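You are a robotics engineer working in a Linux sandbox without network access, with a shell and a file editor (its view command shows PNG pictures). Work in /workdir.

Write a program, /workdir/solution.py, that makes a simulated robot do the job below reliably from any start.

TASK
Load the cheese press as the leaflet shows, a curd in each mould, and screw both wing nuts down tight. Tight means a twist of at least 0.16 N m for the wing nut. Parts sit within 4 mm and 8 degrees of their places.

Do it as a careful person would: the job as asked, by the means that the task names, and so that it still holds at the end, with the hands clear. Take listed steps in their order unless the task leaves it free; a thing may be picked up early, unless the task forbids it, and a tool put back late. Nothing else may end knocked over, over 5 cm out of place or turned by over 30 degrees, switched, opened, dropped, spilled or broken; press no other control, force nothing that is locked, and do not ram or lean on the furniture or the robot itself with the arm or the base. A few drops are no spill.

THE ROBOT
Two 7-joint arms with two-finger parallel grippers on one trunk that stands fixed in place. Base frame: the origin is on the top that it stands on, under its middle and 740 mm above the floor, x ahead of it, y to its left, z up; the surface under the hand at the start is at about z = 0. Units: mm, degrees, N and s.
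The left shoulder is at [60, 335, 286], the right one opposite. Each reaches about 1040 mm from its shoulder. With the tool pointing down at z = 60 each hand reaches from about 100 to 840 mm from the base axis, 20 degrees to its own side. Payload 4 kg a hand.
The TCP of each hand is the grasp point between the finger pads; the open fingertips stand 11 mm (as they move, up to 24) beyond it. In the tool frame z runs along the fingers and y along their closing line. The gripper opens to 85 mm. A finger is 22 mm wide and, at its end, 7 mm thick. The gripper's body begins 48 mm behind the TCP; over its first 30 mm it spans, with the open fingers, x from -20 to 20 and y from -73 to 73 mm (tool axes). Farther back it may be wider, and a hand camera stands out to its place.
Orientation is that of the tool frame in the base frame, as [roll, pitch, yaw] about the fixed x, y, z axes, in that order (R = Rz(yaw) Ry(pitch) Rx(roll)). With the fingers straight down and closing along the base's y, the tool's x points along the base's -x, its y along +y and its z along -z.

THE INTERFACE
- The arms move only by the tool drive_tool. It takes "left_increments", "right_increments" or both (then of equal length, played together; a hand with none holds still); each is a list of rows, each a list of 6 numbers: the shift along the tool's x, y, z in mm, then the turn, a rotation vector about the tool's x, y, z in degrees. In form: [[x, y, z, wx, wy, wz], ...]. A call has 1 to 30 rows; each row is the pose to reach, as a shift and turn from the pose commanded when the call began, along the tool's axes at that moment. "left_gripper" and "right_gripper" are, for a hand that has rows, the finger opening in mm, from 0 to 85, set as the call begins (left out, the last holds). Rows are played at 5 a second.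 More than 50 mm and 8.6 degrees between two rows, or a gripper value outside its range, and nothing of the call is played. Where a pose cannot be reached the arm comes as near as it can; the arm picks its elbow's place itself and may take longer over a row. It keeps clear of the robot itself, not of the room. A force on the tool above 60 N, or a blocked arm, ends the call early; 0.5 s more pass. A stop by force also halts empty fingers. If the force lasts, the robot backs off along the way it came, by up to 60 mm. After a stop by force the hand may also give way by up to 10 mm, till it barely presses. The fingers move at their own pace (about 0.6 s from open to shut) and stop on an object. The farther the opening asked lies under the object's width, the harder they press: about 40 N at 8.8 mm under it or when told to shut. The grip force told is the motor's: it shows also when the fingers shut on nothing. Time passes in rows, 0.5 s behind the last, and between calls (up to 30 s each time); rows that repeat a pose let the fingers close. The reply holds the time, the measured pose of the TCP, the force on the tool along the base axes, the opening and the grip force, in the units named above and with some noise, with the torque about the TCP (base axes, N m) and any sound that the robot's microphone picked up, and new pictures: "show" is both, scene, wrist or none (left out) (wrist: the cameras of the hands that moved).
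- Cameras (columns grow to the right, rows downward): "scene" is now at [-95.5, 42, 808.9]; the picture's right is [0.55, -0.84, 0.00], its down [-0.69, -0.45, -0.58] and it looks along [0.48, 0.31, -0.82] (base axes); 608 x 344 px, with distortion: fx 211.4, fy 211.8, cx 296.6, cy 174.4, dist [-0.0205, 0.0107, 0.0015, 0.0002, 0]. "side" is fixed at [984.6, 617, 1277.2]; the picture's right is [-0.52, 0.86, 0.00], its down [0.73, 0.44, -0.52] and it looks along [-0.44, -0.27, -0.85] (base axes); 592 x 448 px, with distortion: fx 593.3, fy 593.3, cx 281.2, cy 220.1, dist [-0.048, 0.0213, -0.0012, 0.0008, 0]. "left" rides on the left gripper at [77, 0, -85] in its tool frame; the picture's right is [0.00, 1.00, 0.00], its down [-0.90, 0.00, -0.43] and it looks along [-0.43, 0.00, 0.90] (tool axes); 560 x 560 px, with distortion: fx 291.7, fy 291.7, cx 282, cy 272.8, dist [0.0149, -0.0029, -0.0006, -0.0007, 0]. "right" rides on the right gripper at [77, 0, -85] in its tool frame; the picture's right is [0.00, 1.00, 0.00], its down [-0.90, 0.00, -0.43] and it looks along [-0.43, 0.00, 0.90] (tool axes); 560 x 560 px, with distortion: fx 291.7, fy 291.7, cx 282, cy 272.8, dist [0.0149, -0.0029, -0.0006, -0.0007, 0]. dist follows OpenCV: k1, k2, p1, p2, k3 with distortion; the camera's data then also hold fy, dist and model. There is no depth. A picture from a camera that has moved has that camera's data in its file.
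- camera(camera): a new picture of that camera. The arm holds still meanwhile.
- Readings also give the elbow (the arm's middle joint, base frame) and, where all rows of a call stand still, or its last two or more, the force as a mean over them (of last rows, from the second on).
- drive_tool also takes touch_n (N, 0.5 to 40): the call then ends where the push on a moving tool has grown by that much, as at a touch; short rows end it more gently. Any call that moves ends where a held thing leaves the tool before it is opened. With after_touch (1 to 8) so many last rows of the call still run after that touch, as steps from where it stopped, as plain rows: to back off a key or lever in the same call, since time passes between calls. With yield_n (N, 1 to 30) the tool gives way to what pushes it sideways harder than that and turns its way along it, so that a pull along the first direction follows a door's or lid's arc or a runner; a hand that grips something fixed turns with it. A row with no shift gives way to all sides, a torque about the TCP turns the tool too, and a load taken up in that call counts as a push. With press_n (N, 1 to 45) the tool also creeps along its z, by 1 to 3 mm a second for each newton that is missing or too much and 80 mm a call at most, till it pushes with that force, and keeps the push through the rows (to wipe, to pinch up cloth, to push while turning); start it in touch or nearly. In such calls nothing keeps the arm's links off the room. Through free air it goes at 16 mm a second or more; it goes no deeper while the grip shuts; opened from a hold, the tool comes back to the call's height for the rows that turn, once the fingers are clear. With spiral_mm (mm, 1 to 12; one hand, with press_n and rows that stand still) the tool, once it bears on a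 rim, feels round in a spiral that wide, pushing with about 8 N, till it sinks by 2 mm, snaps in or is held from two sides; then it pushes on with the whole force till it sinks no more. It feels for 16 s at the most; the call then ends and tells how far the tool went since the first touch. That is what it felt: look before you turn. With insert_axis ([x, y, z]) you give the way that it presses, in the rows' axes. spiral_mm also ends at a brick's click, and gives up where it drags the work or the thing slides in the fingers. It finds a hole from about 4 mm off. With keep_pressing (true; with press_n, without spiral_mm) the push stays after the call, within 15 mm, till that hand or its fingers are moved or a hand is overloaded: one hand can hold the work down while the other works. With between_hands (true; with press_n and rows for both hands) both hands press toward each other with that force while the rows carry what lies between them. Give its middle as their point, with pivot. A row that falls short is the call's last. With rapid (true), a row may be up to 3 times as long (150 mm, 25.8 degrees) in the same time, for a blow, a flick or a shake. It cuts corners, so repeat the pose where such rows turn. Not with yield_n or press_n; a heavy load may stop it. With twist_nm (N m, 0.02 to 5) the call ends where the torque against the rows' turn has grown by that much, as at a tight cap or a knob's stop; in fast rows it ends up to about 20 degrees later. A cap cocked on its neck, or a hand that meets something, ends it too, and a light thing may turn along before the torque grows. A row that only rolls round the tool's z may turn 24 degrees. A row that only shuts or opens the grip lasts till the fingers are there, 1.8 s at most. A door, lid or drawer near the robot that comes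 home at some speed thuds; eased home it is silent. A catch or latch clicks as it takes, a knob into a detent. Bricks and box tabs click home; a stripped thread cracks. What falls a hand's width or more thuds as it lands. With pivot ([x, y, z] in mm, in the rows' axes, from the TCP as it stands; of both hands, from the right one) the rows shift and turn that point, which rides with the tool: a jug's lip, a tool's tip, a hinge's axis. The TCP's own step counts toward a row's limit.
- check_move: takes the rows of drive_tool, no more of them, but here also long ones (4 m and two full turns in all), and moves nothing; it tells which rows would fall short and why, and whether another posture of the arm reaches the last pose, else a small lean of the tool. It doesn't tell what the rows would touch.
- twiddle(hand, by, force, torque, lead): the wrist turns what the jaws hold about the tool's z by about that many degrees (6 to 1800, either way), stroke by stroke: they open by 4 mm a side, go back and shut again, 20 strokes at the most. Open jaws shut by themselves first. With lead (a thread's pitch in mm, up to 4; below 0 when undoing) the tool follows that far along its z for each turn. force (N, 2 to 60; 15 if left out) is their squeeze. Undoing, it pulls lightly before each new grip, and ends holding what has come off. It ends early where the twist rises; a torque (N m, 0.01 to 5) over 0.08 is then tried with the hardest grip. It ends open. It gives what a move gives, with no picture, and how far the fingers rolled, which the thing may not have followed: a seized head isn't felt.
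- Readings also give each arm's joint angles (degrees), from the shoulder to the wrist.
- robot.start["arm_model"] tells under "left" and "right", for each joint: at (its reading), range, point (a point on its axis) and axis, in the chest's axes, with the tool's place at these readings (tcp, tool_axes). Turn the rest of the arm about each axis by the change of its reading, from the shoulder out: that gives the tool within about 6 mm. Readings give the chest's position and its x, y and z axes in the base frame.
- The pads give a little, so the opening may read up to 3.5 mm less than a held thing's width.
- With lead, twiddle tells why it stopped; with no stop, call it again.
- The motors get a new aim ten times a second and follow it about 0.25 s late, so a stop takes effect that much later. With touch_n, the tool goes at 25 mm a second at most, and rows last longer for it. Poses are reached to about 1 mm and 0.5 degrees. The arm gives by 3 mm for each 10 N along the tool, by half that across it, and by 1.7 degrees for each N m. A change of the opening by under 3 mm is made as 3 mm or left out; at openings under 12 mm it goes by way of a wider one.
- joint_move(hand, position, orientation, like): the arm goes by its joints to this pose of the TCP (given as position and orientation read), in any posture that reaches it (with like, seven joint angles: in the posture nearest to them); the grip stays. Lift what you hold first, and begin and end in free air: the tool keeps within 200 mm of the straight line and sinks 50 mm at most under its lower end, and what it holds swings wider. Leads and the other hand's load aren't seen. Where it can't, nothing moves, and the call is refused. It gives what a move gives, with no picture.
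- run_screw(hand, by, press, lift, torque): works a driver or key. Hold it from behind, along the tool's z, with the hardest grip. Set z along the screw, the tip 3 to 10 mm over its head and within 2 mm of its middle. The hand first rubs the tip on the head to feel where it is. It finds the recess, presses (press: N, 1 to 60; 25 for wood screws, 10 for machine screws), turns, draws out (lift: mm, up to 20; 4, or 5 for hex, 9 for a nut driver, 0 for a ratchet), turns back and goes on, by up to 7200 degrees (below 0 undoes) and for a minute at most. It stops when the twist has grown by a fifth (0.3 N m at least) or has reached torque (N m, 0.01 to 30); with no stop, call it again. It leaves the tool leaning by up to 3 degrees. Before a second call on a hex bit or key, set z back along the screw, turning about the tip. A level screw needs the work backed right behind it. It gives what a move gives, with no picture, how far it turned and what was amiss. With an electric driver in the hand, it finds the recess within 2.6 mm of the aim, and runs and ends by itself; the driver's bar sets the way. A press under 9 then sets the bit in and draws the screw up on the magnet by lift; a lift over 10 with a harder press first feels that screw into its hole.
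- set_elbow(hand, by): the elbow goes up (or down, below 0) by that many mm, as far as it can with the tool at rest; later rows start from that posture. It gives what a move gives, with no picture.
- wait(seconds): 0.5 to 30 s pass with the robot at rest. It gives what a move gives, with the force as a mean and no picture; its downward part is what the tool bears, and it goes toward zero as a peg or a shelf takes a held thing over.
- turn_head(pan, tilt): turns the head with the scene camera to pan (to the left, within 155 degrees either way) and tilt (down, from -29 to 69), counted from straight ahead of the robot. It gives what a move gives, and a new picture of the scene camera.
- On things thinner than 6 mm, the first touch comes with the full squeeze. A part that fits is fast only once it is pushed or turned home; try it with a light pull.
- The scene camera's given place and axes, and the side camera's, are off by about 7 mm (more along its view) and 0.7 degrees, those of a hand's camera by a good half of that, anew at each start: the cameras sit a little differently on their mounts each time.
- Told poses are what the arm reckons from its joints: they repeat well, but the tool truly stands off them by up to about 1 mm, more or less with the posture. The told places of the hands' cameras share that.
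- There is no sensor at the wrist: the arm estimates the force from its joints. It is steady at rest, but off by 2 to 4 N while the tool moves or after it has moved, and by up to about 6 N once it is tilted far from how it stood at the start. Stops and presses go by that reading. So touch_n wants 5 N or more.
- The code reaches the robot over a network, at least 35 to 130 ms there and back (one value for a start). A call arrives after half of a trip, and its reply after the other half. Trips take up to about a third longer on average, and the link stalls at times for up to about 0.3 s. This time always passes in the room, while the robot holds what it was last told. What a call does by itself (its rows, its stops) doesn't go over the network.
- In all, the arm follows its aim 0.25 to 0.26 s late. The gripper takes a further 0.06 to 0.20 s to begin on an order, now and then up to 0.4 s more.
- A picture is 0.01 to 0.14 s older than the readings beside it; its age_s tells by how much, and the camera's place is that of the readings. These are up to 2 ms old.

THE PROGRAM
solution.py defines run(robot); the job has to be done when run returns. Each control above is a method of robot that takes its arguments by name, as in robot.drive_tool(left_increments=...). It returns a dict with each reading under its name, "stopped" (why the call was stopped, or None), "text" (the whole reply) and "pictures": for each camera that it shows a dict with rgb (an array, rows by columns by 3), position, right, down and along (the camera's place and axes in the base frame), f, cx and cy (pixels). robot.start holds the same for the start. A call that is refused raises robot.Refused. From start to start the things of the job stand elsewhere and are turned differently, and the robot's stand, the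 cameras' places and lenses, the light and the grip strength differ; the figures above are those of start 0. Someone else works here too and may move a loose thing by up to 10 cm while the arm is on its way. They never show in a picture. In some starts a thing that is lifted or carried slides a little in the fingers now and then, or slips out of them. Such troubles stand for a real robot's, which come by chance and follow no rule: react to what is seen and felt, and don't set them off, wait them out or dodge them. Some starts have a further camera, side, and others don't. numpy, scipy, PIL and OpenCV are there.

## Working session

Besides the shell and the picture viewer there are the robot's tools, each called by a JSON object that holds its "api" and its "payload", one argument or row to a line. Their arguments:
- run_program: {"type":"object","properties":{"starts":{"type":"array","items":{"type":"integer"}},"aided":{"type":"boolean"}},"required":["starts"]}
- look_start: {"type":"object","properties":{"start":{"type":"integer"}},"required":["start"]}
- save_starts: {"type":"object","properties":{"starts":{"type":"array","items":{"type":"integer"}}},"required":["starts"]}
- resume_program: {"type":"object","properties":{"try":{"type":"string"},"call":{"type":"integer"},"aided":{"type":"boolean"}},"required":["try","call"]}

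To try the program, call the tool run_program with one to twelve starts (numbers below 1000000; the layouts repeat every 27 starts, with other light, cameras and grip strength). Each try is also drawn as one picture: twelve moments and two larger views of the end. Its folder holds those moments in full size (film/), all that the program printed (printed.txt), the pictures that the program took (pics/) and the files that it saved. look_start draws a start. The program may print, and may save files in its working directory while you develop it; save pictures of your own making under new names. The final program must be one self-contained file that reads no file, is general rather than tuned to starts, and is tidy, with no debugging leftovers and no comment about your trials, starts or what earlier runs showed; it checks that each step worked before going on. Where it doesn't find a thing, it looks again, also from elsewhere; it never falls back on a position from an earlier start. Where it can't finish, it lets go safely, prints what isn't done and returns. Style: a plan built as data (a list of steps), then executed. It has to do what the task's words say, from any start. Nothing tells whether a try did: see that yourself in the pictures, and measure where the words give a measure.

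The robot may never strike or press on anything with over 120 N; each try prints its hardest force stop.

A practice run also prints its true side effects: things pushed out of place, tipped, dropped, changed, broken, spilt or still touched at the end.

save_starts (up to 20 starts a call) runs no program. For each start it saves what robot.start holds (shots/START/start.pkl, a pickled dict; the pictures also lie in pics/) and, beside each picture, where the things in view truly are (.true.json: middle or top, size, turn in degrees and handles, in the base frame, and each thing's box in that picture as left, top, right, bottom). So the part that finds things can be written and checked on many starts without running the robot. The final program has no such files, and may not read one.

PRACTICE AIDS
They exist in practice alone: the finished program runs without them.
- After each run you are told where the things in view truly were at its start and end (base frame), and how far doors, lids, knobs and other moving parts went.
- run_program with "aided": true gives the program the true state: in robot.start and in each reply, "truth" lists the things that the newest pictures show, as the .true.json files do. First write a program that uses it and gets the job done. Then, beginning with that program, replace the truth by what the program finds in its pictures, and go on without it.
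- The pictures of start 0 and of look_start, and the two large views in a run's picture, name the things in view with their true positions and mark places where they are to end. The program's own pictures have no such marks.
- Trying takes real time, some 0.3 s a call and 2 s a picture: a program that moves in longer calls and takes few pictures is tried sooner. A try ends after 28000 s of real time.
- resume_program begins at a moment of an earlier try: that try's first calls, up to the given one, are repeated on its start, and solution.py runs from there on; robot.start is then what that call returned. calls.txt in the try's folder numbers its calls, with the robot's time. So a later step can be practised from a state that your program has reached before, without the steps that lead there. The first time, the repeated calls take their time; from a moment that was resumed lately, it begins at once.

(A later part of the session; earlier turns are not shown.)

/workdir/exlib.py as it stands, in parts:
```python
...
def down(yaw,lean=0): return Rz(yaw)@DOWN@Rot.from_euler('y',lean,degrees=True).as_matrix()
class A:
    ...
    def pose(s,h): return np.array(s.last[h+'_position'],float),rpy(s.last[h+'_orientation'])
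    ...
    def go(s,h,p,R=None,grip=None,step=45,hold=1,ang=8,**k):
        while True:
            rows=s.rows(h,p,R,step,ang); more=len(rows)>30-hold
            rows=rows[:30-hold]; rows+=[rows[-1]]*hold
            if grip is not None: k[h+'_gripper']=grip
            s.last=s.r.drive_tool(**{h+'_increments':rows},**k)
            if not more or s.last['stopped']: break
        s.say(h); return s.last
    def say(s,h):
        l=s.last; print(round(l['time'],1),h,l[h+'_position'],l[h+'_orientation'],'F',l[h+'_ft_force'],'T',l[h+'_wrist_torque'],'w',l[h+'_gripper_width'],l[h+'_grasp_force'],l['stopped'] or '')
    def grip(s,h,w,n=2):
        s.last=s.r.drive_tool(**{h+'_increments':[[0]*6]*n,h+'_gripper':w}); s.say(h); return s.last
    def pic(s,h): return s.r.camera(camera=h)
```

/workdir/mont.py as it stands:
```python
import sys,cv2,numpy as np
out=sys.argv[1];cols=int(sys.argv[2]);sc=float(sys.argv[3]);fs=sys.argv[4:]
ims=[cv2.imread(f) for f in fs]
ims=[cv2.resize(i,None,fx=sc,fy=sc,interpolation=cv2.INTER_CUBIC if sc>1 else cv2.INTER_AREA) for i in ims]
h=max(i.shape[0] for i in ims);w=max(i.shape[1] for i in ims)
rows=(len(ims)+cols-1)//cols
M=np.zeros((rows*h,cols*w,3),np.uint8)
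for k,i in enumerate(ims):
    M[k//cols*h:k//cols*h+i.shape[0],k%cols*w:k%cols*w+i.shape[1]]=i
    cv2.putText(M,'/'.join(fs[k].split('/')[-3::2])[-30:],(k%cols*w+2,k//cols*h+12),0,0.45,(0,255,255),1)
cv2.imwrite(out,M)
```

{"api": "run_program", "payload": {
  "starts": [1],
  "aided": true
}}

```text
start 1: the program ran to its end; ended at 12 s after 14 calls; force stops 0; side effects: none; picture: runs/004_start1/film.png
truly, at the start (base frame, mm): cheese press base middle [315.0, -86.0, 109.0], turned -99.0 degrees; whey tray middle [134.0, 163.0, 10.0], turned -109.0 degrees; pressing bar middle [226.0, -404.0, 10.0], turned -99.0 degrees; cheese mould middle [285.0, 444.0, 35.0], turned 37.0 degrees; fresh curd middle [413.0, 177.0, 27.0], turned -156.0 degrees; cheese follower middle [406.0, 434.0, 22.0], turned -20.0 degrees; coil spring middle [358.0, -315.0, 20.0], turned -120.0 degrees; thick washer middle [148.0, -190.0, 4.0], turned -13.0 degrees; cheese mould middle [456.0, -1.0, 35.0], turned 14.0 degrees; fresh curd middle [531.0, -89.0, 27.0], turned 27.0 degrees; cheese follower middle [613.0, 6.0, 22.0], turned 99.0 degrees; coil spring middle [276.0, -525.0, 9.0], turned -29.0 degrees; thick washer middle [162.0, -258.0, 4.0], turned 14.0 degrees; wing nut middle [419.0, -305.0, 10.0], turned -133.0 degrees; wing nut middle [419.0, -221.0, 10.0], turned -111.0 degrees; leaflet middle [562.0, -422.0, 133.0], turned -98.0 degrees
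truly, at the end (base frame, mm): cheese press base middle [315.0, -86.0, 109.0], turned -99.0 degrees; whey tray middle [134.0, 163.0, 10.0], turned -109.0 degrees; pressing bar middle [226.0, -404.0, 10.0], turned -99.0 degrees; cheese mould middle [285.0, 444.0, 35.0], turned 37.0 degrees; fresh curd middle [413.0, 177.0, 27.0], turned -156.0 degrees; cheese follower middle [406.0, 434.0, 22.0], turned -20.0 degrees; coil spring middle [358.0, -315.0, 20.0], turned -120.0 degrees; thick washer middle [148.0, -190.0, 4.0], turned -13.0 degrees; cheese mould middle [456.0, -1.0, 35.0], turned 14.0 degrees; fresh curd middle [531.0, -89.0, 27.0], turned 27.0 degrees; cheese follower middle [613.0, 6.0, 22.0], turned 99.0 degrees; coil spring middle [276.0, -525.0, 9.0], turned -29.0 degrees; thick washer middle [162.0, -258.0, 4.0], turned 14.0 degrees; wing nut middle [419.0, -305.0, 10.0], turned -133.0 degrees; wing nut middle [419.0, -221.0, 10.0], turned -111.0 degrees; leaflet middle [562.0, -422.0, 133.0], turned -98.0 degrees
hort by 268.0 mm and 0.0 degrees; no clear posture reaches the last pose from here)', 'right hand would fall short': 'row 2 (row 2: joint 7 at its end (1 is at the shoulder); short by 268.0 mm and 0.0 degrees; no clear posture reaches the last pose from here)', 'truth': [{'name': 'cheese press base', 'centre': [315.0, -86.0, 109.0], 'size': [280.0, 140.0, 217.0], 'yaw': -99.0, 'tilt': 0, 'foot_top_z': [0.0, 217.0]}, {'name': 'whey tray', 'centre': [134.0, 163.0, 10.0], 'size': [170.0, 90.0, 20.0], 'yaw': -109.0, 'tilt': 0, 'foot_top_z': [0.0, 20.0]}, {'name': 'pressing bar', 'centre': [226.0, -404.0, 10.0], 'size': [260.0, 36.0, 20.0], 'yaw': -99.0, 'tilt': 0, 'foot_top_z': [0.0, 20.0]}, {'name': 'cheese mould', 'centre': [285.0, 444.0, 35.0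], 'size': [58.0, 58.0, 70.0], 'yaw': 37.0, 'tilt': 0, 'foot_top_z': [0.0, 70.0]}, {'name': 'fresh curd', 'centre': [413.0, 177.0, 27.0], 'size': [48.0, 48.0, 54.0], 'yaw': -156.0, 'tilt': 0, 'foot_top_z': [0.0, 54.0]}, {'name': 'cheese follower', 'centre': [406.0, 434.0, 22.0], 'size': [50.0, 50.0, 44.0], 'yaw': -20.0, 'tilt': 0, 'foot_top_z': [0.0, 44.0]}, {'name': 'coil spring', 'centre': [358.0, -315.0, 20.0], 'size': [19.0, 19.0, 40.0], 'yaw': -120.0, 'tilt': 0, 'foot_top_z': [0.0, 40.0]}, {'name': 'thick washer', 'centre': [148.0, -190.0, 4.0], 'size': [28.0, 27.0, 8.0], 'yaw': -13.0, 'tilt': 0, 'foot_top_z': [0.0, 8.0]}, {'name': 'cheese mould', 'centre': [456.0, -1.0, 35.0], 'size': [58.0, 58.0, 70.0], 'yaw': 14.0, 'tilt': 0, 'foot_top_z': [0.0, 70.0]}, {'name': 'fresh curd', 'centre': [531.0, -89.0, 27.0], 'size': [48.0, 48.0, 54.0], 'yaw': 27.0, 'tilt': 0, 'foot_top_z': [0.0, 54.0]}, {'name': 'cheese follower', 'centre': [613.0, 6.0, 22.0], 'size': [50.0, 50.0, 44.0], 'yaw': 99.0, 'tilt': 0, 'foot_top_z': [0.0, 44.0]}, {'name': 'coil spring', 'centre': [276.0, -525.0, 9.0], 'size': [19.0, 19.0, 40.0], 'yaw': -29.0, 'tilt': 90, 'foot_top_z': [-4.0, 21.0]}, {'name': 'thick washer', 'centre': [162.0, -258.0, 4.0], 'size': [28.0, 27.0, 8.0], 'yaw': 14.0, 'tilt': 0, 'foot_top_z': [0.0, 8.0]}, {'name': 'wing nut', 'centre': [419.0, -305.0, 10.0], 'size': [48.0, 19.0, 24.0], 'yaw': -133.0, 'tilt': 90, 'foot_top_z': [0.0, 19.0]}, {'name': 'wing nut', 'centre': [419.0, -221.0, 10.0], 'size': [48.0, 19.0, 24.0], 'yaw': -111.0, 'tilt': 90, 'foot_top_z': [0.0, 19.0]}, {'name': 'leaflet', 'centre': [562.0, -422.0, 133.0], 'size': [420.0, 193.0, 265.0], 'yaw': -98.0, 'tilt': 0, 'foot_top_z': [0.0, 265.0]}], 'pictures': {}}
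```

```bash
cd /workdir; ls runs/004_start1 runs/004_start1/pics; cut -c1-900 runs/004_start1/printed.txt; python3 - <<'E'
import cv2,glob,numpy as np
fs=sorted(glob.glob('runs/004_start1/pics/*right.png'))[1:]
ims=[cv2.imread(f)[::-1,::-1] for f in fs]
cv2.imwrite('v/a.png',np.vstack([np.hstack(ims[:3]),np.hstack(ims[3:6])]))
E
```

```text
runs/004_start1:
calls.txt
film
film.png
pics
printed.txt
solution.py

runs/004_start1/pics:
000_left.json
000_left.png
000_right.json
000_right.png
000_scene.json
000_scene.png
000_side.json
000_side.png
002_right.json
002_right.png
004_right.json
004_right.png
006_right.json
006_right.png
009_right.json
009_right.png
011_right.json
011_right.png
013_right.json
013_right.png
014_scene.json
014_scene.png
dict_keys(['stopped', 'text', 'time', 'left_position', 'left_orientation', 'left_ft_force', 'left_wrist_torque', 'left_gripper_width', 'left_grasp_force', 'left_joint angles', 'left_elbow', 'right_position', 'right_orientation', 'right_ft_force', 'right_wrist_torque', 'right_gripper_width', 'right_grasp_force', 'right_joint angles', 'right_elbow', 'chest position', 'chest axes', 'head pan, tilt', 'truth', 'pictures', 'arm_model'])
1.2 right [399.6, -330.1, 330.0] [179.9, -0.1, 172.2] F [1.4, -0.5, -0.3] T [0.03, 0.12, 0.09] w 85.1 0.0 
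3.0 right [429.9, -399.9, 290.0] [-180.0, 30.2, 171.7] F [2.9, -0.8, 0.8] T [0.26, 0.54, 0.16] w 85.1 0.1 
4.5 right [470.2, -311.0, 270.5] [-179.9, 30.1, 172.2] F [2.4, -1.0, 0.6] T [0.27, 0.46, 0.11] w 85.1 0.1 
6.6 right [449.9, -489.6, 268.7] [-180.0, 30.0, 172.2] F [2.8, -1.8, -0.4] T [0.24, 0.4, 0.33] w 85.1 0.0 
8.6 right [440.2, -309.7, 191.3] [179.9, 30.0, 171.7] F [2.1, -1.3, -0.5] T [0.22, 0.26, 0.29] w 85.1 0.1 
10.5 right [419.8, -490.2, 189.7] [-179.8, 29.9, 172.1] F [2.9, 0.6, 2.1] T [0.08, 0.47, -0.13] w 85.1 0.0 
time: 10.5
left_position: [453.4, 78.4, 306.2]
left_orientation: [-179.9, 0.1, 180.0]
left_ft_force: [0.7, 0.3, -0.8]
left_wrist_torque: [-0.08, 0.14, -0.03]
left_gripper_width: 85.1
left_grasp_force: 0.1
left_joint angles: [2.2, 30.1, -51.2, 77.8, 23.2, 82.8, 127.7]
left_elbow: [267.0, 330.1, 652.0]
right_position: [419.8, -490.2, 189.7]
right_orientation: [-179.8, 29.9, 172.1]
right_ft_force: [2.9, 0.6, 2.1]
right_wrist_torque: [0.08, 0.47, -0.13]
right_gripper_width: 85.1
right_grasp_force: 0.0
right_joint angles: [-95.2, 40.6, -92.3, 132.5, 75.9, 38.6, 126.7]
right_elbow: [24.0, -596.8, 608.9]
right joints allow a turn about the tool's z of: [360.0, -50.0]
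chest position: [-0.0, -0.1, 285.9]
chest axes: [[1.0, -0.0001, 0.0], [0.0001, 1.0, 0.0], [0.0, 0.0, 1.0]]
head pan, tilt: [-14.3, 65.7]
dict_keys(['stopped', 'text', 'time', 'left_position', 'left_orientation', 'left_ft_force', 'left_wrist_torque', 'left_gripper_width', 'left_grasp_force', 'left_joint angles', 'left_elbow', 'right_position', 'right_orientation', 'right_ft_force', 'right_wrist_torque', 'right_gripper_width', 'right_grasp_force', 'right_joint angles', 'right_elbow', "right joints allow a turn about the tool's z of", 'chest position', 'chest axes', 'head pan, tilt', 'truth', 'pictures'])
time: 12.0
left_position: [453.5, 78.5, 306.1]
left_orientation: [-179.9, 0.1, 180.0]
left_ft_force: [0.6, 0.1, -0.9]
left_wrist_torque: [-0.06, 0.14, -0.04]
left_gripper_width: 85.1
left_grasp_force: 0.0
left_joint angles: [2.2, 30.1, -51.2, 77.8, 23.2, 82.7, 127.7]
left_elbow: [267.0, 330.1, 652.0]
right_position: [420.0, -489.7, 189.8]
right_orientation: [-179.7, 29.9, 172.1]
right_ft_force: [2.6, 0.7, 2.1]
right_wrist_torque: [0.05, 0.43, -0.13]
right_gripper_width: 85.1
right_grasp_force: 0.1
right_joint angles: [-95.0, 40.5, -92.3, 132.6, 76.0, 38.6, 126.5]
right_elbow: [23.8, -596.0, 610.1]
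chest position: [-0.0, -0.1, 285.9]
chest axes: [[1.0, 0.0, 0.0], [0.0, 1.0, 0.0], [0.0, 0.0, 1.0]]
head pan, tilt: [-34.9, 45.1]
{'stopped': None, 'text': 'right hand would fall short: row 2 (row 2: joint 7 at its end (1 is at the shoulder); short by 268.0 mm and 0.0 degrees; no clear posture reaches the last pose from here)', 'right hand would fall short': 'row 2 (row 2: joint 7 at its end (1 is at the shoulder); short by 268.0 mm and 0.0 degrees; no clear posture reaches the last pose from here)', 'truth': [{'name': 'cheese press base', 'centre': [315.0, -86.0, 109.0], 'size': [280.0, 140.0, 217.0], 'yaw': -99.0, 'tilt': 0, 'foot_top_z': [0.0, 217.0]}, {'name': 'whey tray', 'centre': [134.0, 163.0, 10.0], 'size': [170.0, 90.0, 20.0], 'yaw': -109.0, 'tilt': 0, 'foot_top_z': [0.0, 20.0]}, {'name': 'pressing bar', 'centre': [226.0, -404.0, 10.0], 'size': [260.0, 36.0, 20.0], 'yaw': -99.0, 'tilt': 0, 'foot_top_z': [0.0, 20.0]}, {'name': 'cheese mould', 'centre': [285.0, 444.0, 35.0], 'size': [58.0, 58.0, 70.0], 'yaw
```

View /workdir/v/a.png

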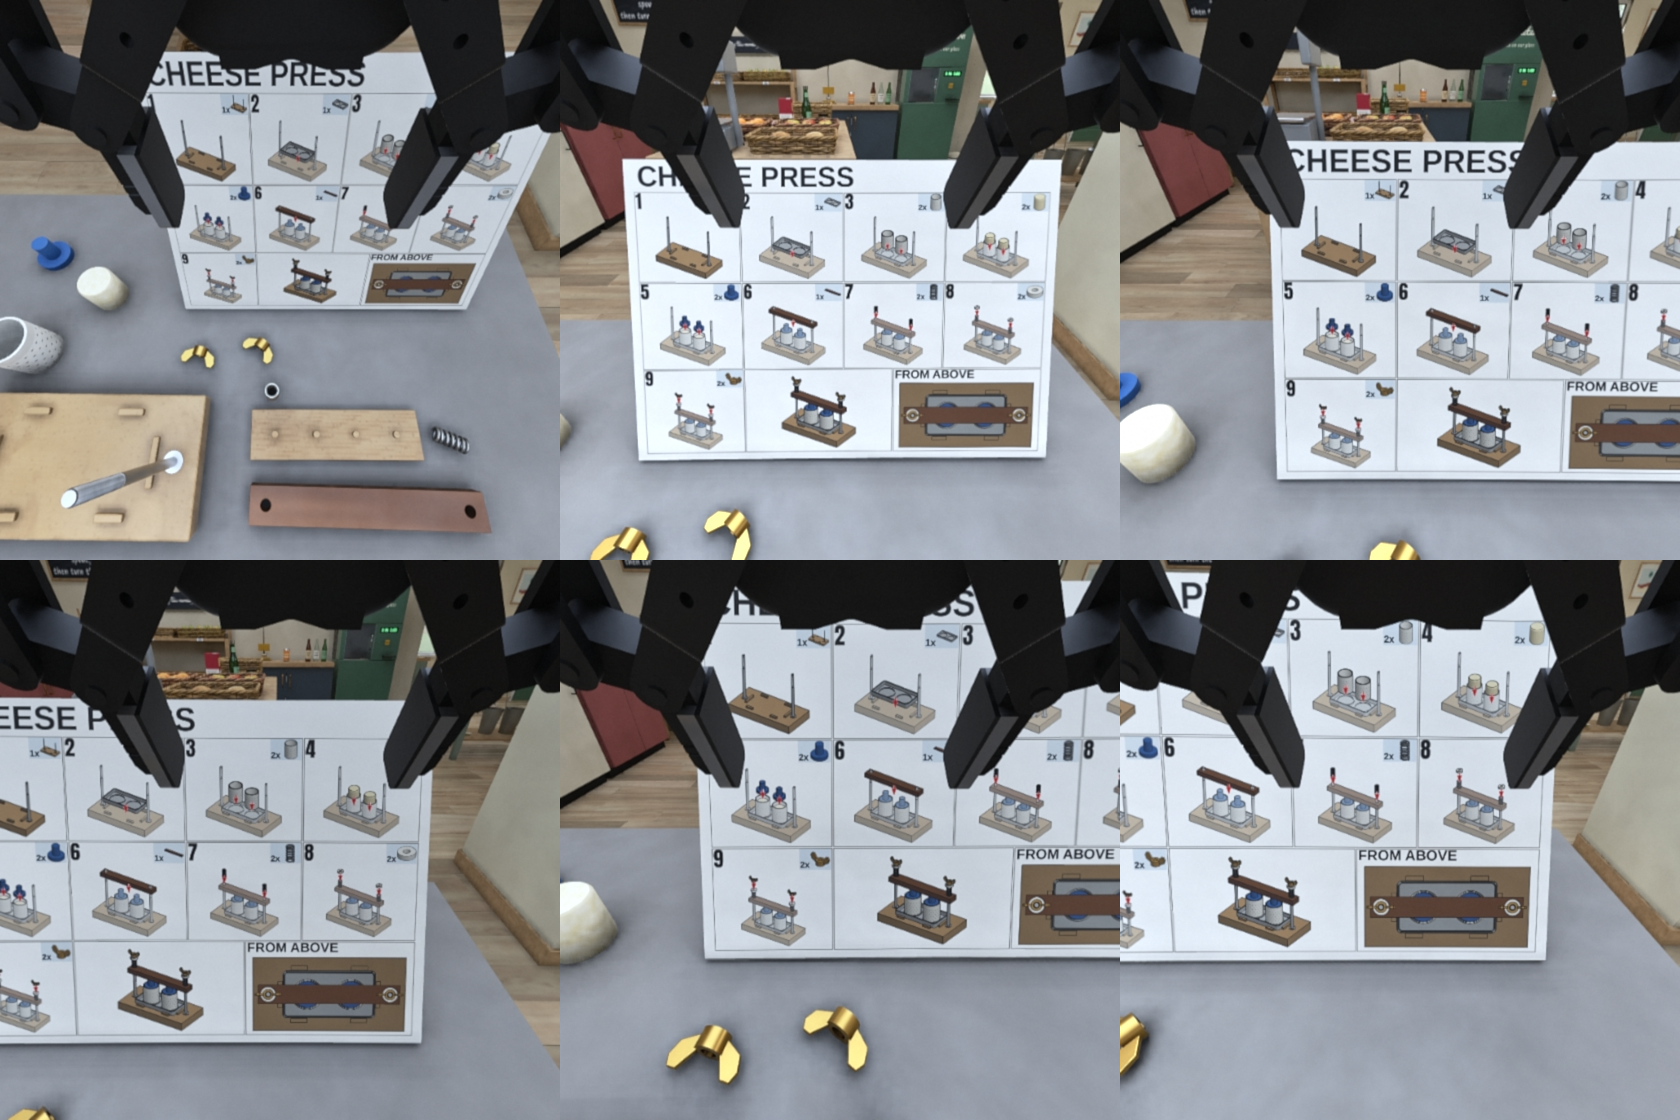

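```bash
cd /workdir; cat >> exlib.py <<'E'
    def look(s,h,pt,dist,yaw=0,tilt=0):
        "camera looks at pt from dist, tilt = angle of view from vertical (outward)"
        R=down(yaw,25.5-tilt); al=R@np.array([-0.43,0,0.903]); c=np.array(pt)-al*dist
        p=c-R@np.array([77,0,-85.]); s.go(h,p,R); return s.pic(h)
E
cat > e1.py <<'E'
def run(robot):
    a=A(robot)
    h='right'
    a.go(h,(400,-330,300),down(0))
    a.look(h,(400,-290,0),190,0,0)
    a.look(h,(419,-280,10),190,0,25)
    a.look(h,(230,-420,10),260,0,15)
    a.go(h,(200,-330,300),down(0))
    a.look(h,(155,-230,0),200,0,10)
    a.go(h,(300,-330,330),down(0))
    a.look(h,(315,-86,30),400,0,0)
    a.look(h,(315,-150,180),250,0,45)
    a.go(h,(300,-400,330),down(0))
    h='left'
    a.look(h,(413,177,30),220,0,25)
    a.look(h,(360,440,30),220,0,25)
    a.go(h,(250,200,250),down(0))
    a.look(h,(134,163,0),220,0,0)
    a.look(h,(160,163,0),220,0,20)
    a.go(h,(350,200,330),down(0))
    a.look(h,(456,0,70),200,0,0)
E
cat exlib.py e1.py > solution.py
```

```text
(no output)
```

{"api": "run_program", "payload": {
  "starts": [1]
}}

```text
start 1: the program ran to its end; ended at 37 s after 28 calls; force stops 0; side effects: none; picture: runs/005_start1/film.png
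truly, at the start (base frame, mm): cheese press base middle [315.0, -86.0, 109.0], turned -99.0 degrees; whey tray middle [134.0, 163.0, 10.0], turned -109.0 degrees; pressing bar middle [226.0, -404.0, 10.0], turned -99.0 degrees; cheese mould middle [285.0, 444.0, 35.0], turned 37.0 degrees; fresh curd middle [413.0, 177.0, 27.0], turned -156.0 degrees; cheese follower middle [406.0, 434.0, 22.0], turned -20.0 degrees; coil spring middle [358.0, -315.0, 20.0], turned -120.0 degrees; thick washer middle [148.0, -190.0, 4.0], turned -13.0 degrees; cheese mould middle [456.0, -1.0, 35.0], turned 14.0 degrees; fresh curd middle [531.0, -89.0, 27.0], turned 27.0 degrees; cheese follower middle [613.0, 6.0, 22.0], turned 99.0 degrees; coil spring middle [276.0, -525.0, 9.0], turned -29.0 degrees; thick washer middle [162.0, -258.0, 4.0], turned 14.0 degrees; wing nut middle [419.0, -305.0, 10.0], turned -133.0 degrees; wing nut middle [419.0, -221.0, 10.0], turned -111.0 degrees; leaflet middle [562.0, -422.0, 133.0], turned -98.0 degrees
truly, at the end (base frame, mm): cheese press base middle [315.0, -86.0, 109.0], turned -99.0 degrees; whey tray middle [134.0, 163.0, 10.0], turned -109.0 degrees; pressing bar middle [226.0, -404.0, 10.0], turned -99.0 degrees; cheese mould middle [285.0, 444.0, 35.0], turned 37.0 degrees; fresh curd middle [413.0, 177.0, 27.0], turned -156.0 degrees; cheese follower middle [406.0, 434.0, 22.0], turned -20.0 degrees; coil spring middle [358.0, -315.0, 20.0], turned -120.0 degrees; thick washer middle [148.0, -190.0, 4.0], turned -13.0 degrees; cheese mould middle [456.0, -1.0, 35.0], turned 14.0 degrees; fresh curd middle [531.0, -89.0, 27.0], turned 27.0 degrees; cheese follower middle [613.0, 6.0, 22.0], turned 99.0 degrees; coil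 spring middle [276.0, -525.0, 9.0], turned -29.0 degrees; thick washer middle [162.0, -258.0, 4.0], turned 14.0 degrees; wing nut middle [419.0, -305.0, 10.0], turned -133.0 degrees; wing nut middle [419.0, -221.0, 10.0], turned -111.0 degrees; slate board middle [519.0, 194.0, 4.0], turned -98.0 degrees
1.2 right [399.8, -330.0, 300.1] [-180.0, 0.2, 179.9] F [1.2, -0.2, 0.4] T [-0.03, 0.1, 0.09] w 85.1 0.0 
3.2 right [431.9, -289.8, 79.4] [179.8, -25.7, -179.6] F [-1.4, 0.4, -1.1] T [-0.06, -0.22, -0.02] w 85.1 0.0 
5.0 right [415.4, -280.0, 97.3] [-179.9, -0.5, 179.9] F [1.0, -1.2, 0.1] T [0.19, 0.11, -0.12] w 85.1 0.1 
7.1 right [223.0, -419.9, 163.5] [180.0, -10.2, -179.9] F [1.2, -0.6, 0.2] T [0.05, 0.17, -0.19] w 85.1 0.0 
8.9 right [200.7, -329.5, 300.2] [-179.8, -0.3, 179.8] F [0.6, -0.3, 0.4] T [0.13, 0.05, -0.18] w 85.1 0.1 
12.5 right [171.8, -229.2, 94.6] [-179.9, -15.5, -179.8] F [0.0, -0.3, -1.0] T [0.09, -0.08, -0.06] w 85.1 0.1 
14.9 right [299.9, -332.3, 329.1] [179.6, -0.1, 179.9] F [1.7, -0.3, 0.3] T [0.09, 0.16, 0.07] w 85.1 0.0 
16.9 right [348.1, -84.8, 319.6] [-179.6, -25.5, 179.9] F [0.8, 0.7, -2.6] T [-0.16, 0.14, -0.13] w 85.1 0.1 
19.4 right [239.4, -150.1, 302.3] [179.6, 19.7, 179.9] F [2.2, -1.1, 1.4] T [0.35, 0.41, 0.03] w 85.1 0.1 
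21.5 right [299.3, -400.8, 330.3] [-179.9, -0.1, 179.6] F [-0.7, -0.6, -1.6] T [0.22, -0.22, -0.08] w 85.1 0.0 
23.3 left [396.0, 177.7, 143.5] [179.9, -0.5, 180.0] F [0.9, -0.4, 0.0] T [0.14, 0.16, 0.01] w 85.1 0.0 
25.4 left [342.7, 439.6, 144.2] [180.0, -0.5, 179.9] F [1.2, -1.0, 0.0] T [0.23, 0.32, 0.02] w 85.1 0.2 
27.8 left [250.9, 200.0, 250.2] [-179.9, 0.1, -180.0] F [0.8, 0.2, -0.7] T [0.08, 0.15, 0.07] w 85.1 0.1 
30.2 left [166.9, 162.8, 109.8] [-180.0, -25.8, -179.7] F [-0.7, 0.5, -0.4] T [0.03, 0.02, 0.12] w 85.1 0.1 
31.8 left [153.5, 163.3, 115.4] [179.9, -5.4, 180.0] F [0.2, -0.9, -0.9] T [0.21, 0.13, -0.02] w 85.1 0.0 
34.2 left [349.9, 199.5, 330.1] [180.0, -0.1, 179.7] F [0.7, -0.7, -0.2] T [0.06, 0.1, -0.02] w 85.1 0.2 
36.4 left [490.1, -0.2, 160.3] [180.0, -25.4, -179.9] F [0.1, 0.7, -0.8] T [-0.07, 0.17, 0.03] w 85.1 0.0
```

```bash
cd /workdir; python3 mont.py v/a.png 3 1.1 $(ls runs/005_start1/pics/*_right.png | tail -n +2); python3 mont.py v/b.png 3 1.1 $(ls runs/005_start1/pics/*_left.png | tail -n +2)
```

```text
(no output)
```

View /workdir/v/a.png

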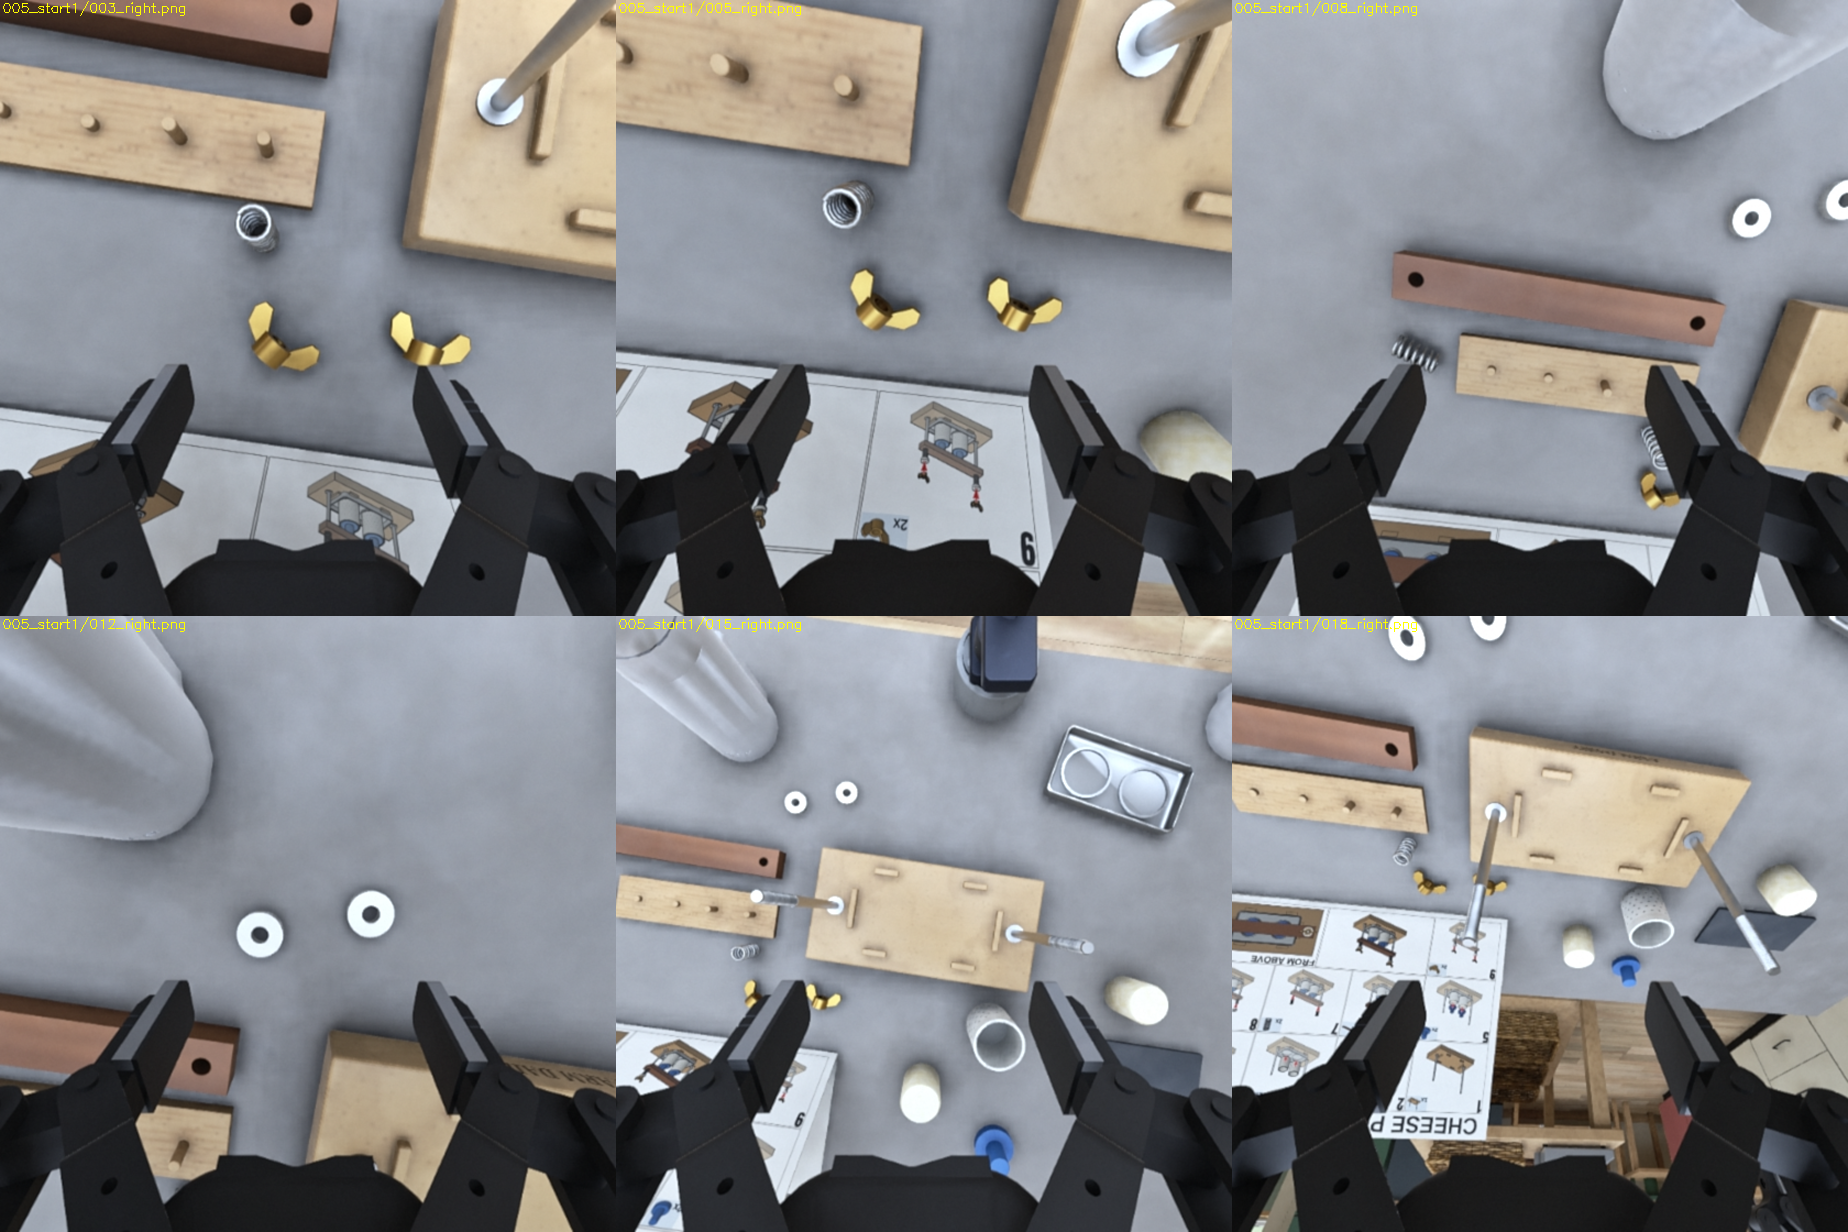

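View /workdir/v/b.png

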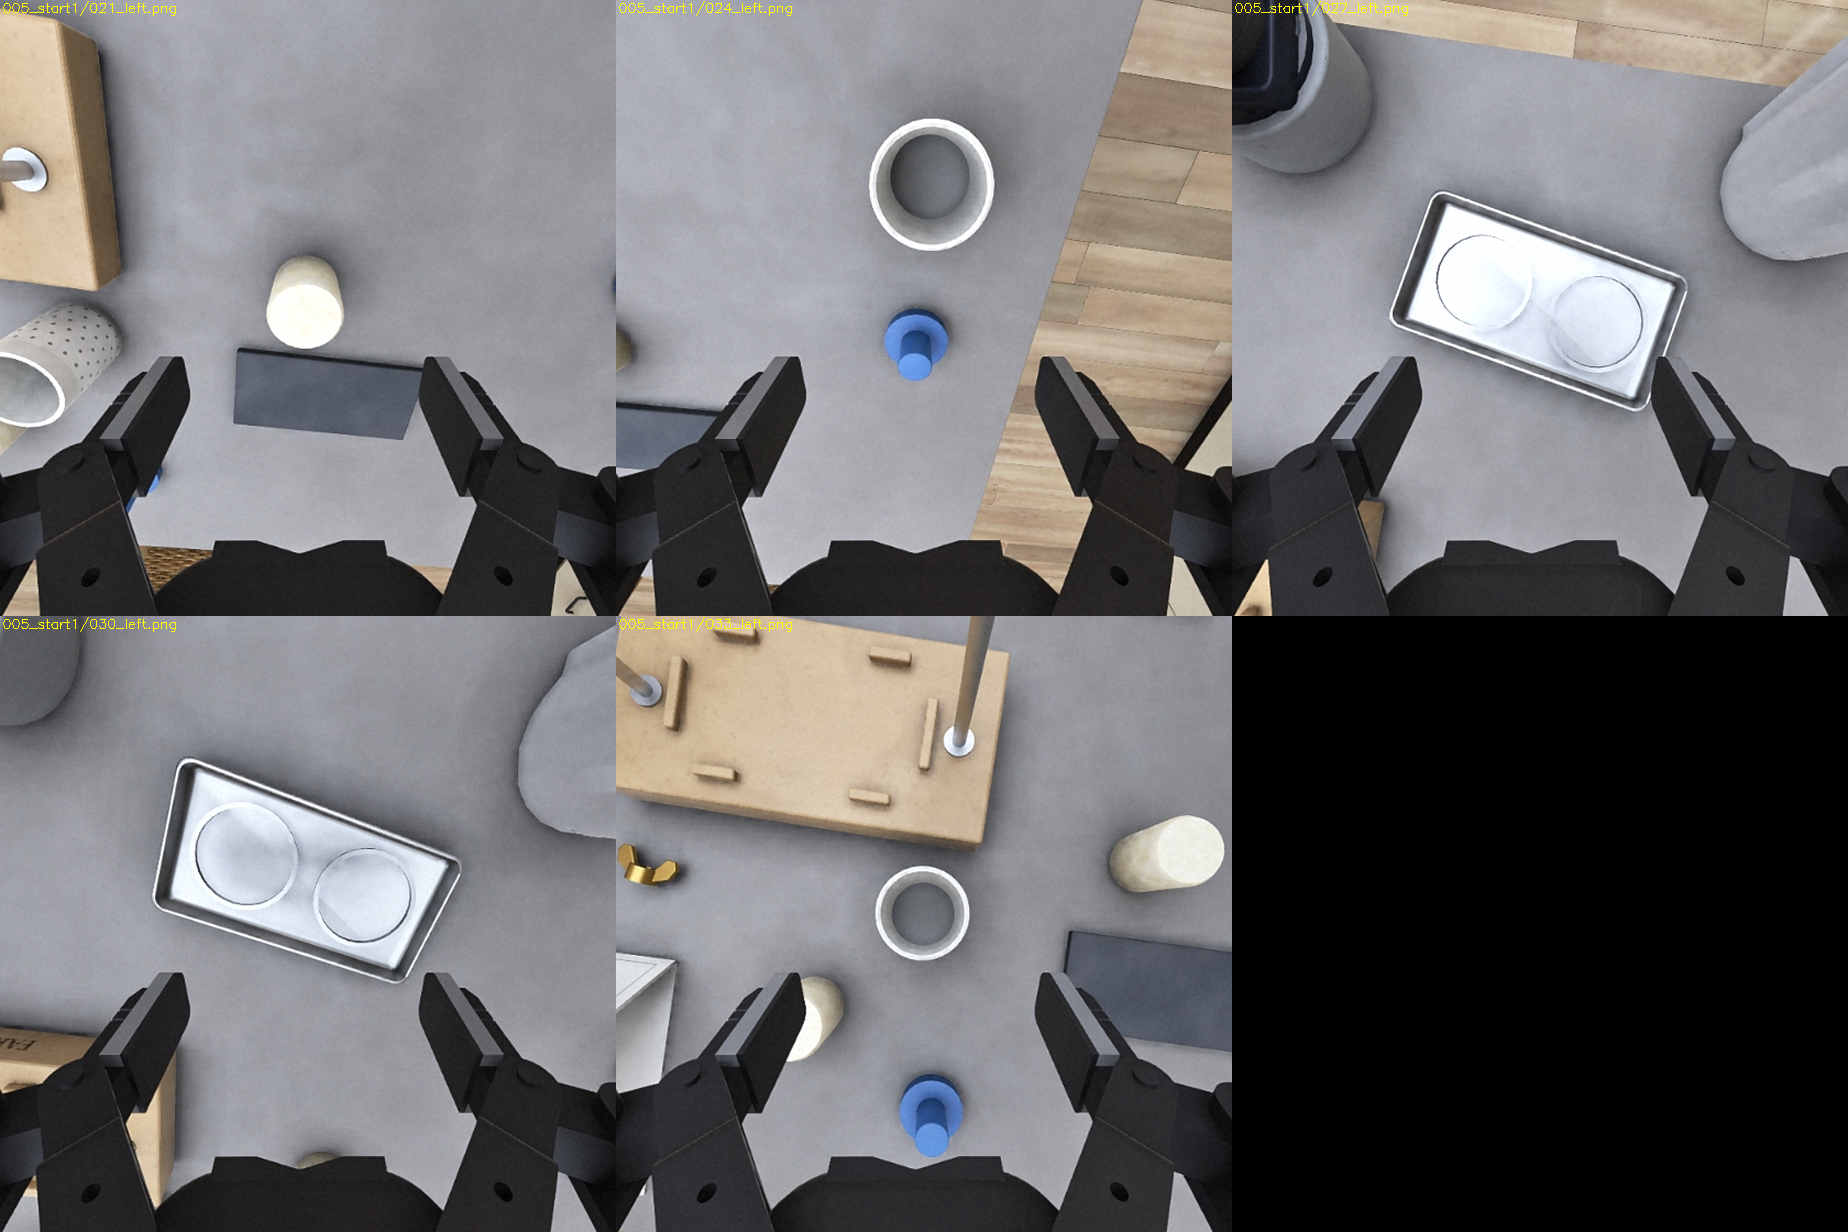

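```bash
cd /workdir; cat > cam.py <<'E'
import json,cv2,numpy as np
class C:
    def __init__(s,f):
        d=json.load(open(f.replace('.png','.json'))); s.d=d; s.im=cv2.imread(f)
        s.p=np.array(d['position']); R=np.array([d['right'],d['down'],d['along']]); u,_,vt=np.linalg.svd(R); s.R=u@vt
        s.K=np.array([[d['f'],0,d['cx']],[0,d.get('fy',d['f']),d['cy']],[0,0,1]]); s.k=np.array(d['dist'],float)
    def proj(s,P):
        P=np.asarray(P,float); sh=P.shape[:-1]; c=(P.reshape(-1,3)-s.p)@s.R.T; x,y=c[:,0]/c[:,2],c[:,1]/c[:,2]
        k1,k2,p1,p2,k3=s.k; r=x*x+y*y; g=1+r*(k1+r*(k2+r*k3))
        xd=x*g+2*p1*x*y+p2*(r+2*x*x); yd=y*g+p1*(r+2*y*y)+2*p2*x*y
        return np.c_[xd*s.K[0,0]+s.K[0,2],yd*s.K[1,1]+s.K[1,2]].reshape(sh+(2,))
    def ray(s,uv):
        n=cv2.undistortPoints(np.array(uv,float).reshape(-1,1,2),s.K,s.k).reshape(-1,2); return np.c_[n,np.ones(len(n))]@s.R
    def at(s,uv,z):
        r=s.ray(uv); return s.p+r*((z-s.p[2])/r[:,2])[:,None]
    def ortho(s,c,yaw,w,h,res,grid=10,ax=None):
        a=np.radians(yaw); ex=np.array([np.cos(a),np.sin(a),0]); ey=np.array([np.sin(a),-np.cos(a),0])
        if ax is not None: ex,ey=map(np.array,ax)
        X,Y=np.meshgrid(np.arange(-w/2,w/2,res),np.arange(-h/2,h/2,res))
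        uv=s.proj(np.array(c,float)+X[...,None]*ex+Y[...,None]*ey).astype(np.float32)
        o=cv2.remap(s.im,uv[...,0],uv[...,1],cv2.INTER_CUBIC)
        if grid:
            for x in np.arange(-(w/2//grid)*grid,w/2,grid):
                for y in np.arange(-(h/2//grid)*grid,h/2,grid):
                    cv2.circle(o,(int(round((x+w/2)/res)),int(round((y+h/2)/res))),1 if (x or y) else 3,(0,0,255),-1)
        return o
def hcat(ims):
    h=max(i.shape[0] for i in ims); return np.hstack([np.pad(i,((0,h-i.shape[0]),(0,4),(0,0))) for i in ims])
def vcat(ims):
    w=max(i.shape[1] for i in ims); return np.vstack([np.pad(i,((0,4),(0,w-i.shape[1]),(0,0))) for i in ims])
E
python3 - <<'E'
from cam import *
d='runs/005_start1/pics/'
a=C(d+'003_right.png').ortho((419,-305,9.5),-133,70,70,.2,5)
b=C(d+'005_right.png').ortho((419,-221,9.5),-111,70,70,.2,5)
c=C(d+'012_right.png').ortho((148,-190,8),0,40,40,.2,5)
e=C(d+'005_right.png').ortho((358,-315,40),0,40,40,.2,5)
f=C(d+'024_left.png').ortho((285,444,70),0,70,70,.2,5)
g=C(d+'024_left.png').ortho((406,434,44),0,70,70,.2,5)
h=C(d+'030_left.png').ortho((134,163,4),-109,200,110,.333333,10)
i=C(d+'015_right.png').ortho((315,-86,30),-99,300,160,.5,10)
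j=C(d+'008_right.png').ortho((226,-404,20),-99,280,50,.333333,10)
cv2.imwrite('v/a.png',vcat([hcat([a,b,f,g]),hcat([h,i,c]),hcat([j,e])]))
E
```

```text
(no output)
```

View /workdir/v/a.png

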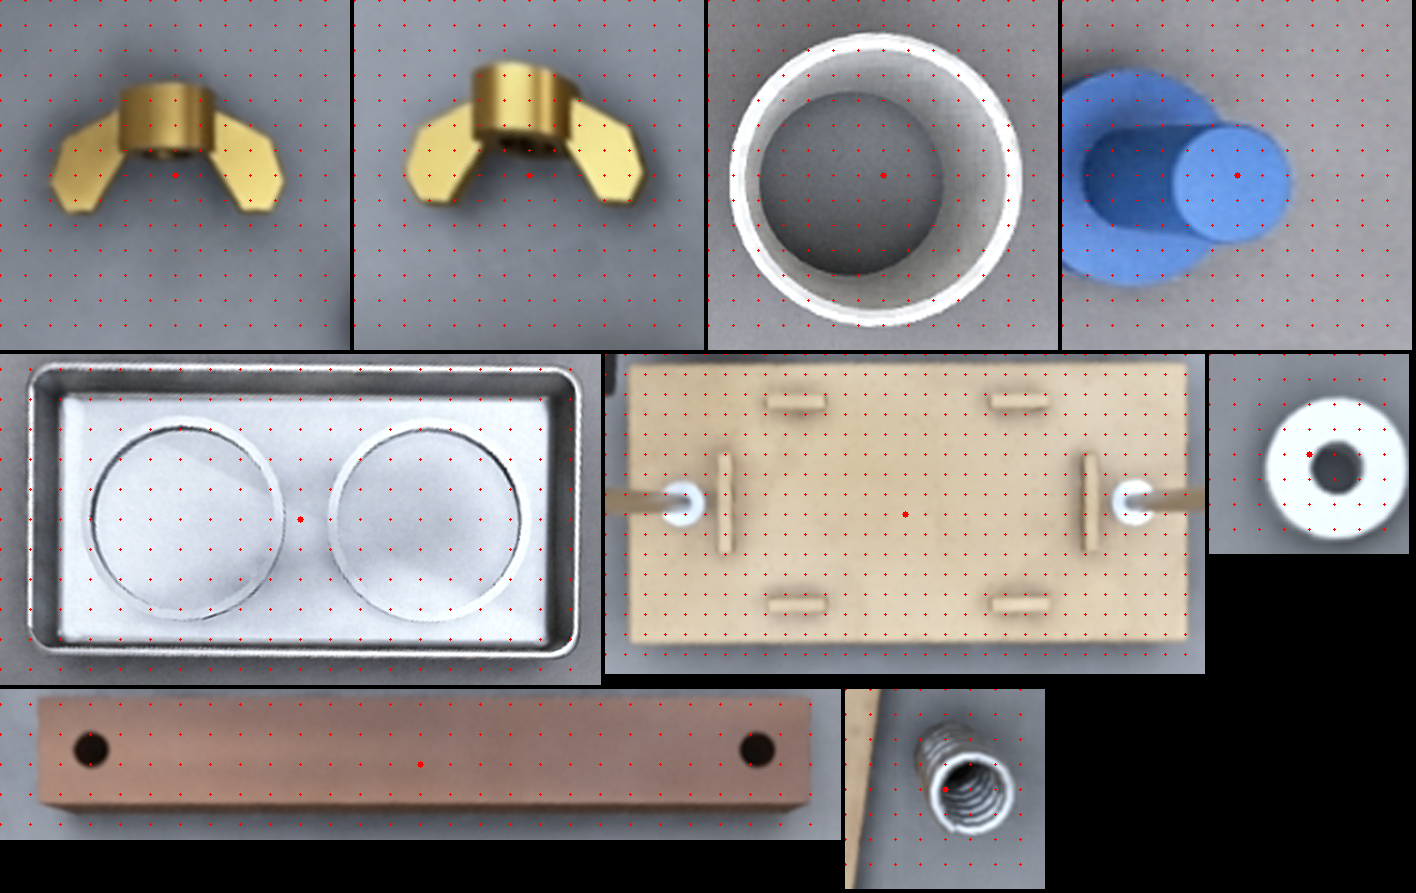

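```bash
cd /workdir; cat >> exlib.py <<'E'
    def jm(s,h,p,R):
        o=Rot.from_matrix(R).as_euler('xyz',degrees=True)
        s.last=s.r.joint_move(hand=h,position=[float(v) for v in p],orientation=[float(v) for v in o]); s.say(h); print('   jm',s.last[h+'_joint angles'],s.last[h+'_elbow'])
    def to(s,h,p,R,grip=None):
        rows=s.rows(h,p,R,45,8)
        if len(rows)>30: rows=rows[1::2]+[rows[-1]]
        c=s.r.check_move(**{h+'_increments':rows[:30]})
        if 'short' in c['text']:
            print('  chk',c['text'][:300]); s.jm(h,p,R)
        s.go(h,p,R,grip)
    def up(s,h,z=320):
        p,R=s.pose(h); s.go(h,(p[0],p[1],z),R)
    def pick(s,h,xy,ztip,w,yaw,op,cl):
        R=down(yaw); s.to(h,(*xy,320),R,op); z=ztip+tip(w)
        s.go(h,(*xy,z+40),R); s.go(h,(*xy,z),R,step=20); s.grip(h,cl,3); s.go(h,(*xy,z+30),R,step=15); s.pic(h); s.up(h)
    def place(s,h,xy,ztip,w,yaw,op,z0=25,touch=6):
        R=down(yaw); s.to(h,(*xy,320),R); z=ztip+tip(w)
        s.go(h,(*xy,z+z0),R); s.go(h,(*xy,z+z0),R); s.pic(h)
        if touch: s.go(h,(*xy,z-6),R,step=3,touch_n=touch,hold=0)
        else: s.go(h,(*xy,z),R,step=8)
        print('   tip z',s.last[h+'_position'][2]-tip(w),'expected',ztip)
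        s.grip(h,op,3); s.up(h)
def tip(w): return 11+0.93*(np.sqrt(57.15**2-(w/2-4.9)**2)-43)
def u(a): return np.array([np.cos(np.radians(a)),np.sin(np.radians(a))])
E
cat > e1.py <<'E'
def run(robot):
    a=A(robot); B=np.array([315,-86.]); by=-99
    L,R='left','right'
    a.go(L,(350,480,350),down(0))
    # table touch
    a.to(R,(330,-600,320),down(0))
    for w in (85,48,19):
        a.go(R,(330,-600,45),down(0),w); a.go(R,(330,-600,0),down(0),step=3,touch_n=6,hold=0); print('tip',w,tip(w))
    a.up(R)
    a.pick(R,np.array([134,163])+44*u(-19),5,2,71,24,0)
    a.place(R,B+44*u(-9),35,2,81,20)
    a.pic(R)
    a.go(R,(330,-480,350),None)
    a.pick(L,(285,444),45,58,0,85,52)
    a.place(L,B+40*u(by),32+45,58,-99,75)
    a.pick(L,(456,-1),45,58,0,85,52)
    a.place(L,B-40*u(by),32+45,58,81,75)
    a.to(L,(413,177,320),down(0),85)
    a.go(L,(413,177,40+tip(48)),down(0))
    for w in (54,51,48,54,47.5,54,47,54): a.grip(L,w,3)
    a.up(L)
E
cat exlib.py e1.py > solution.py
```

```text
(no output)
```

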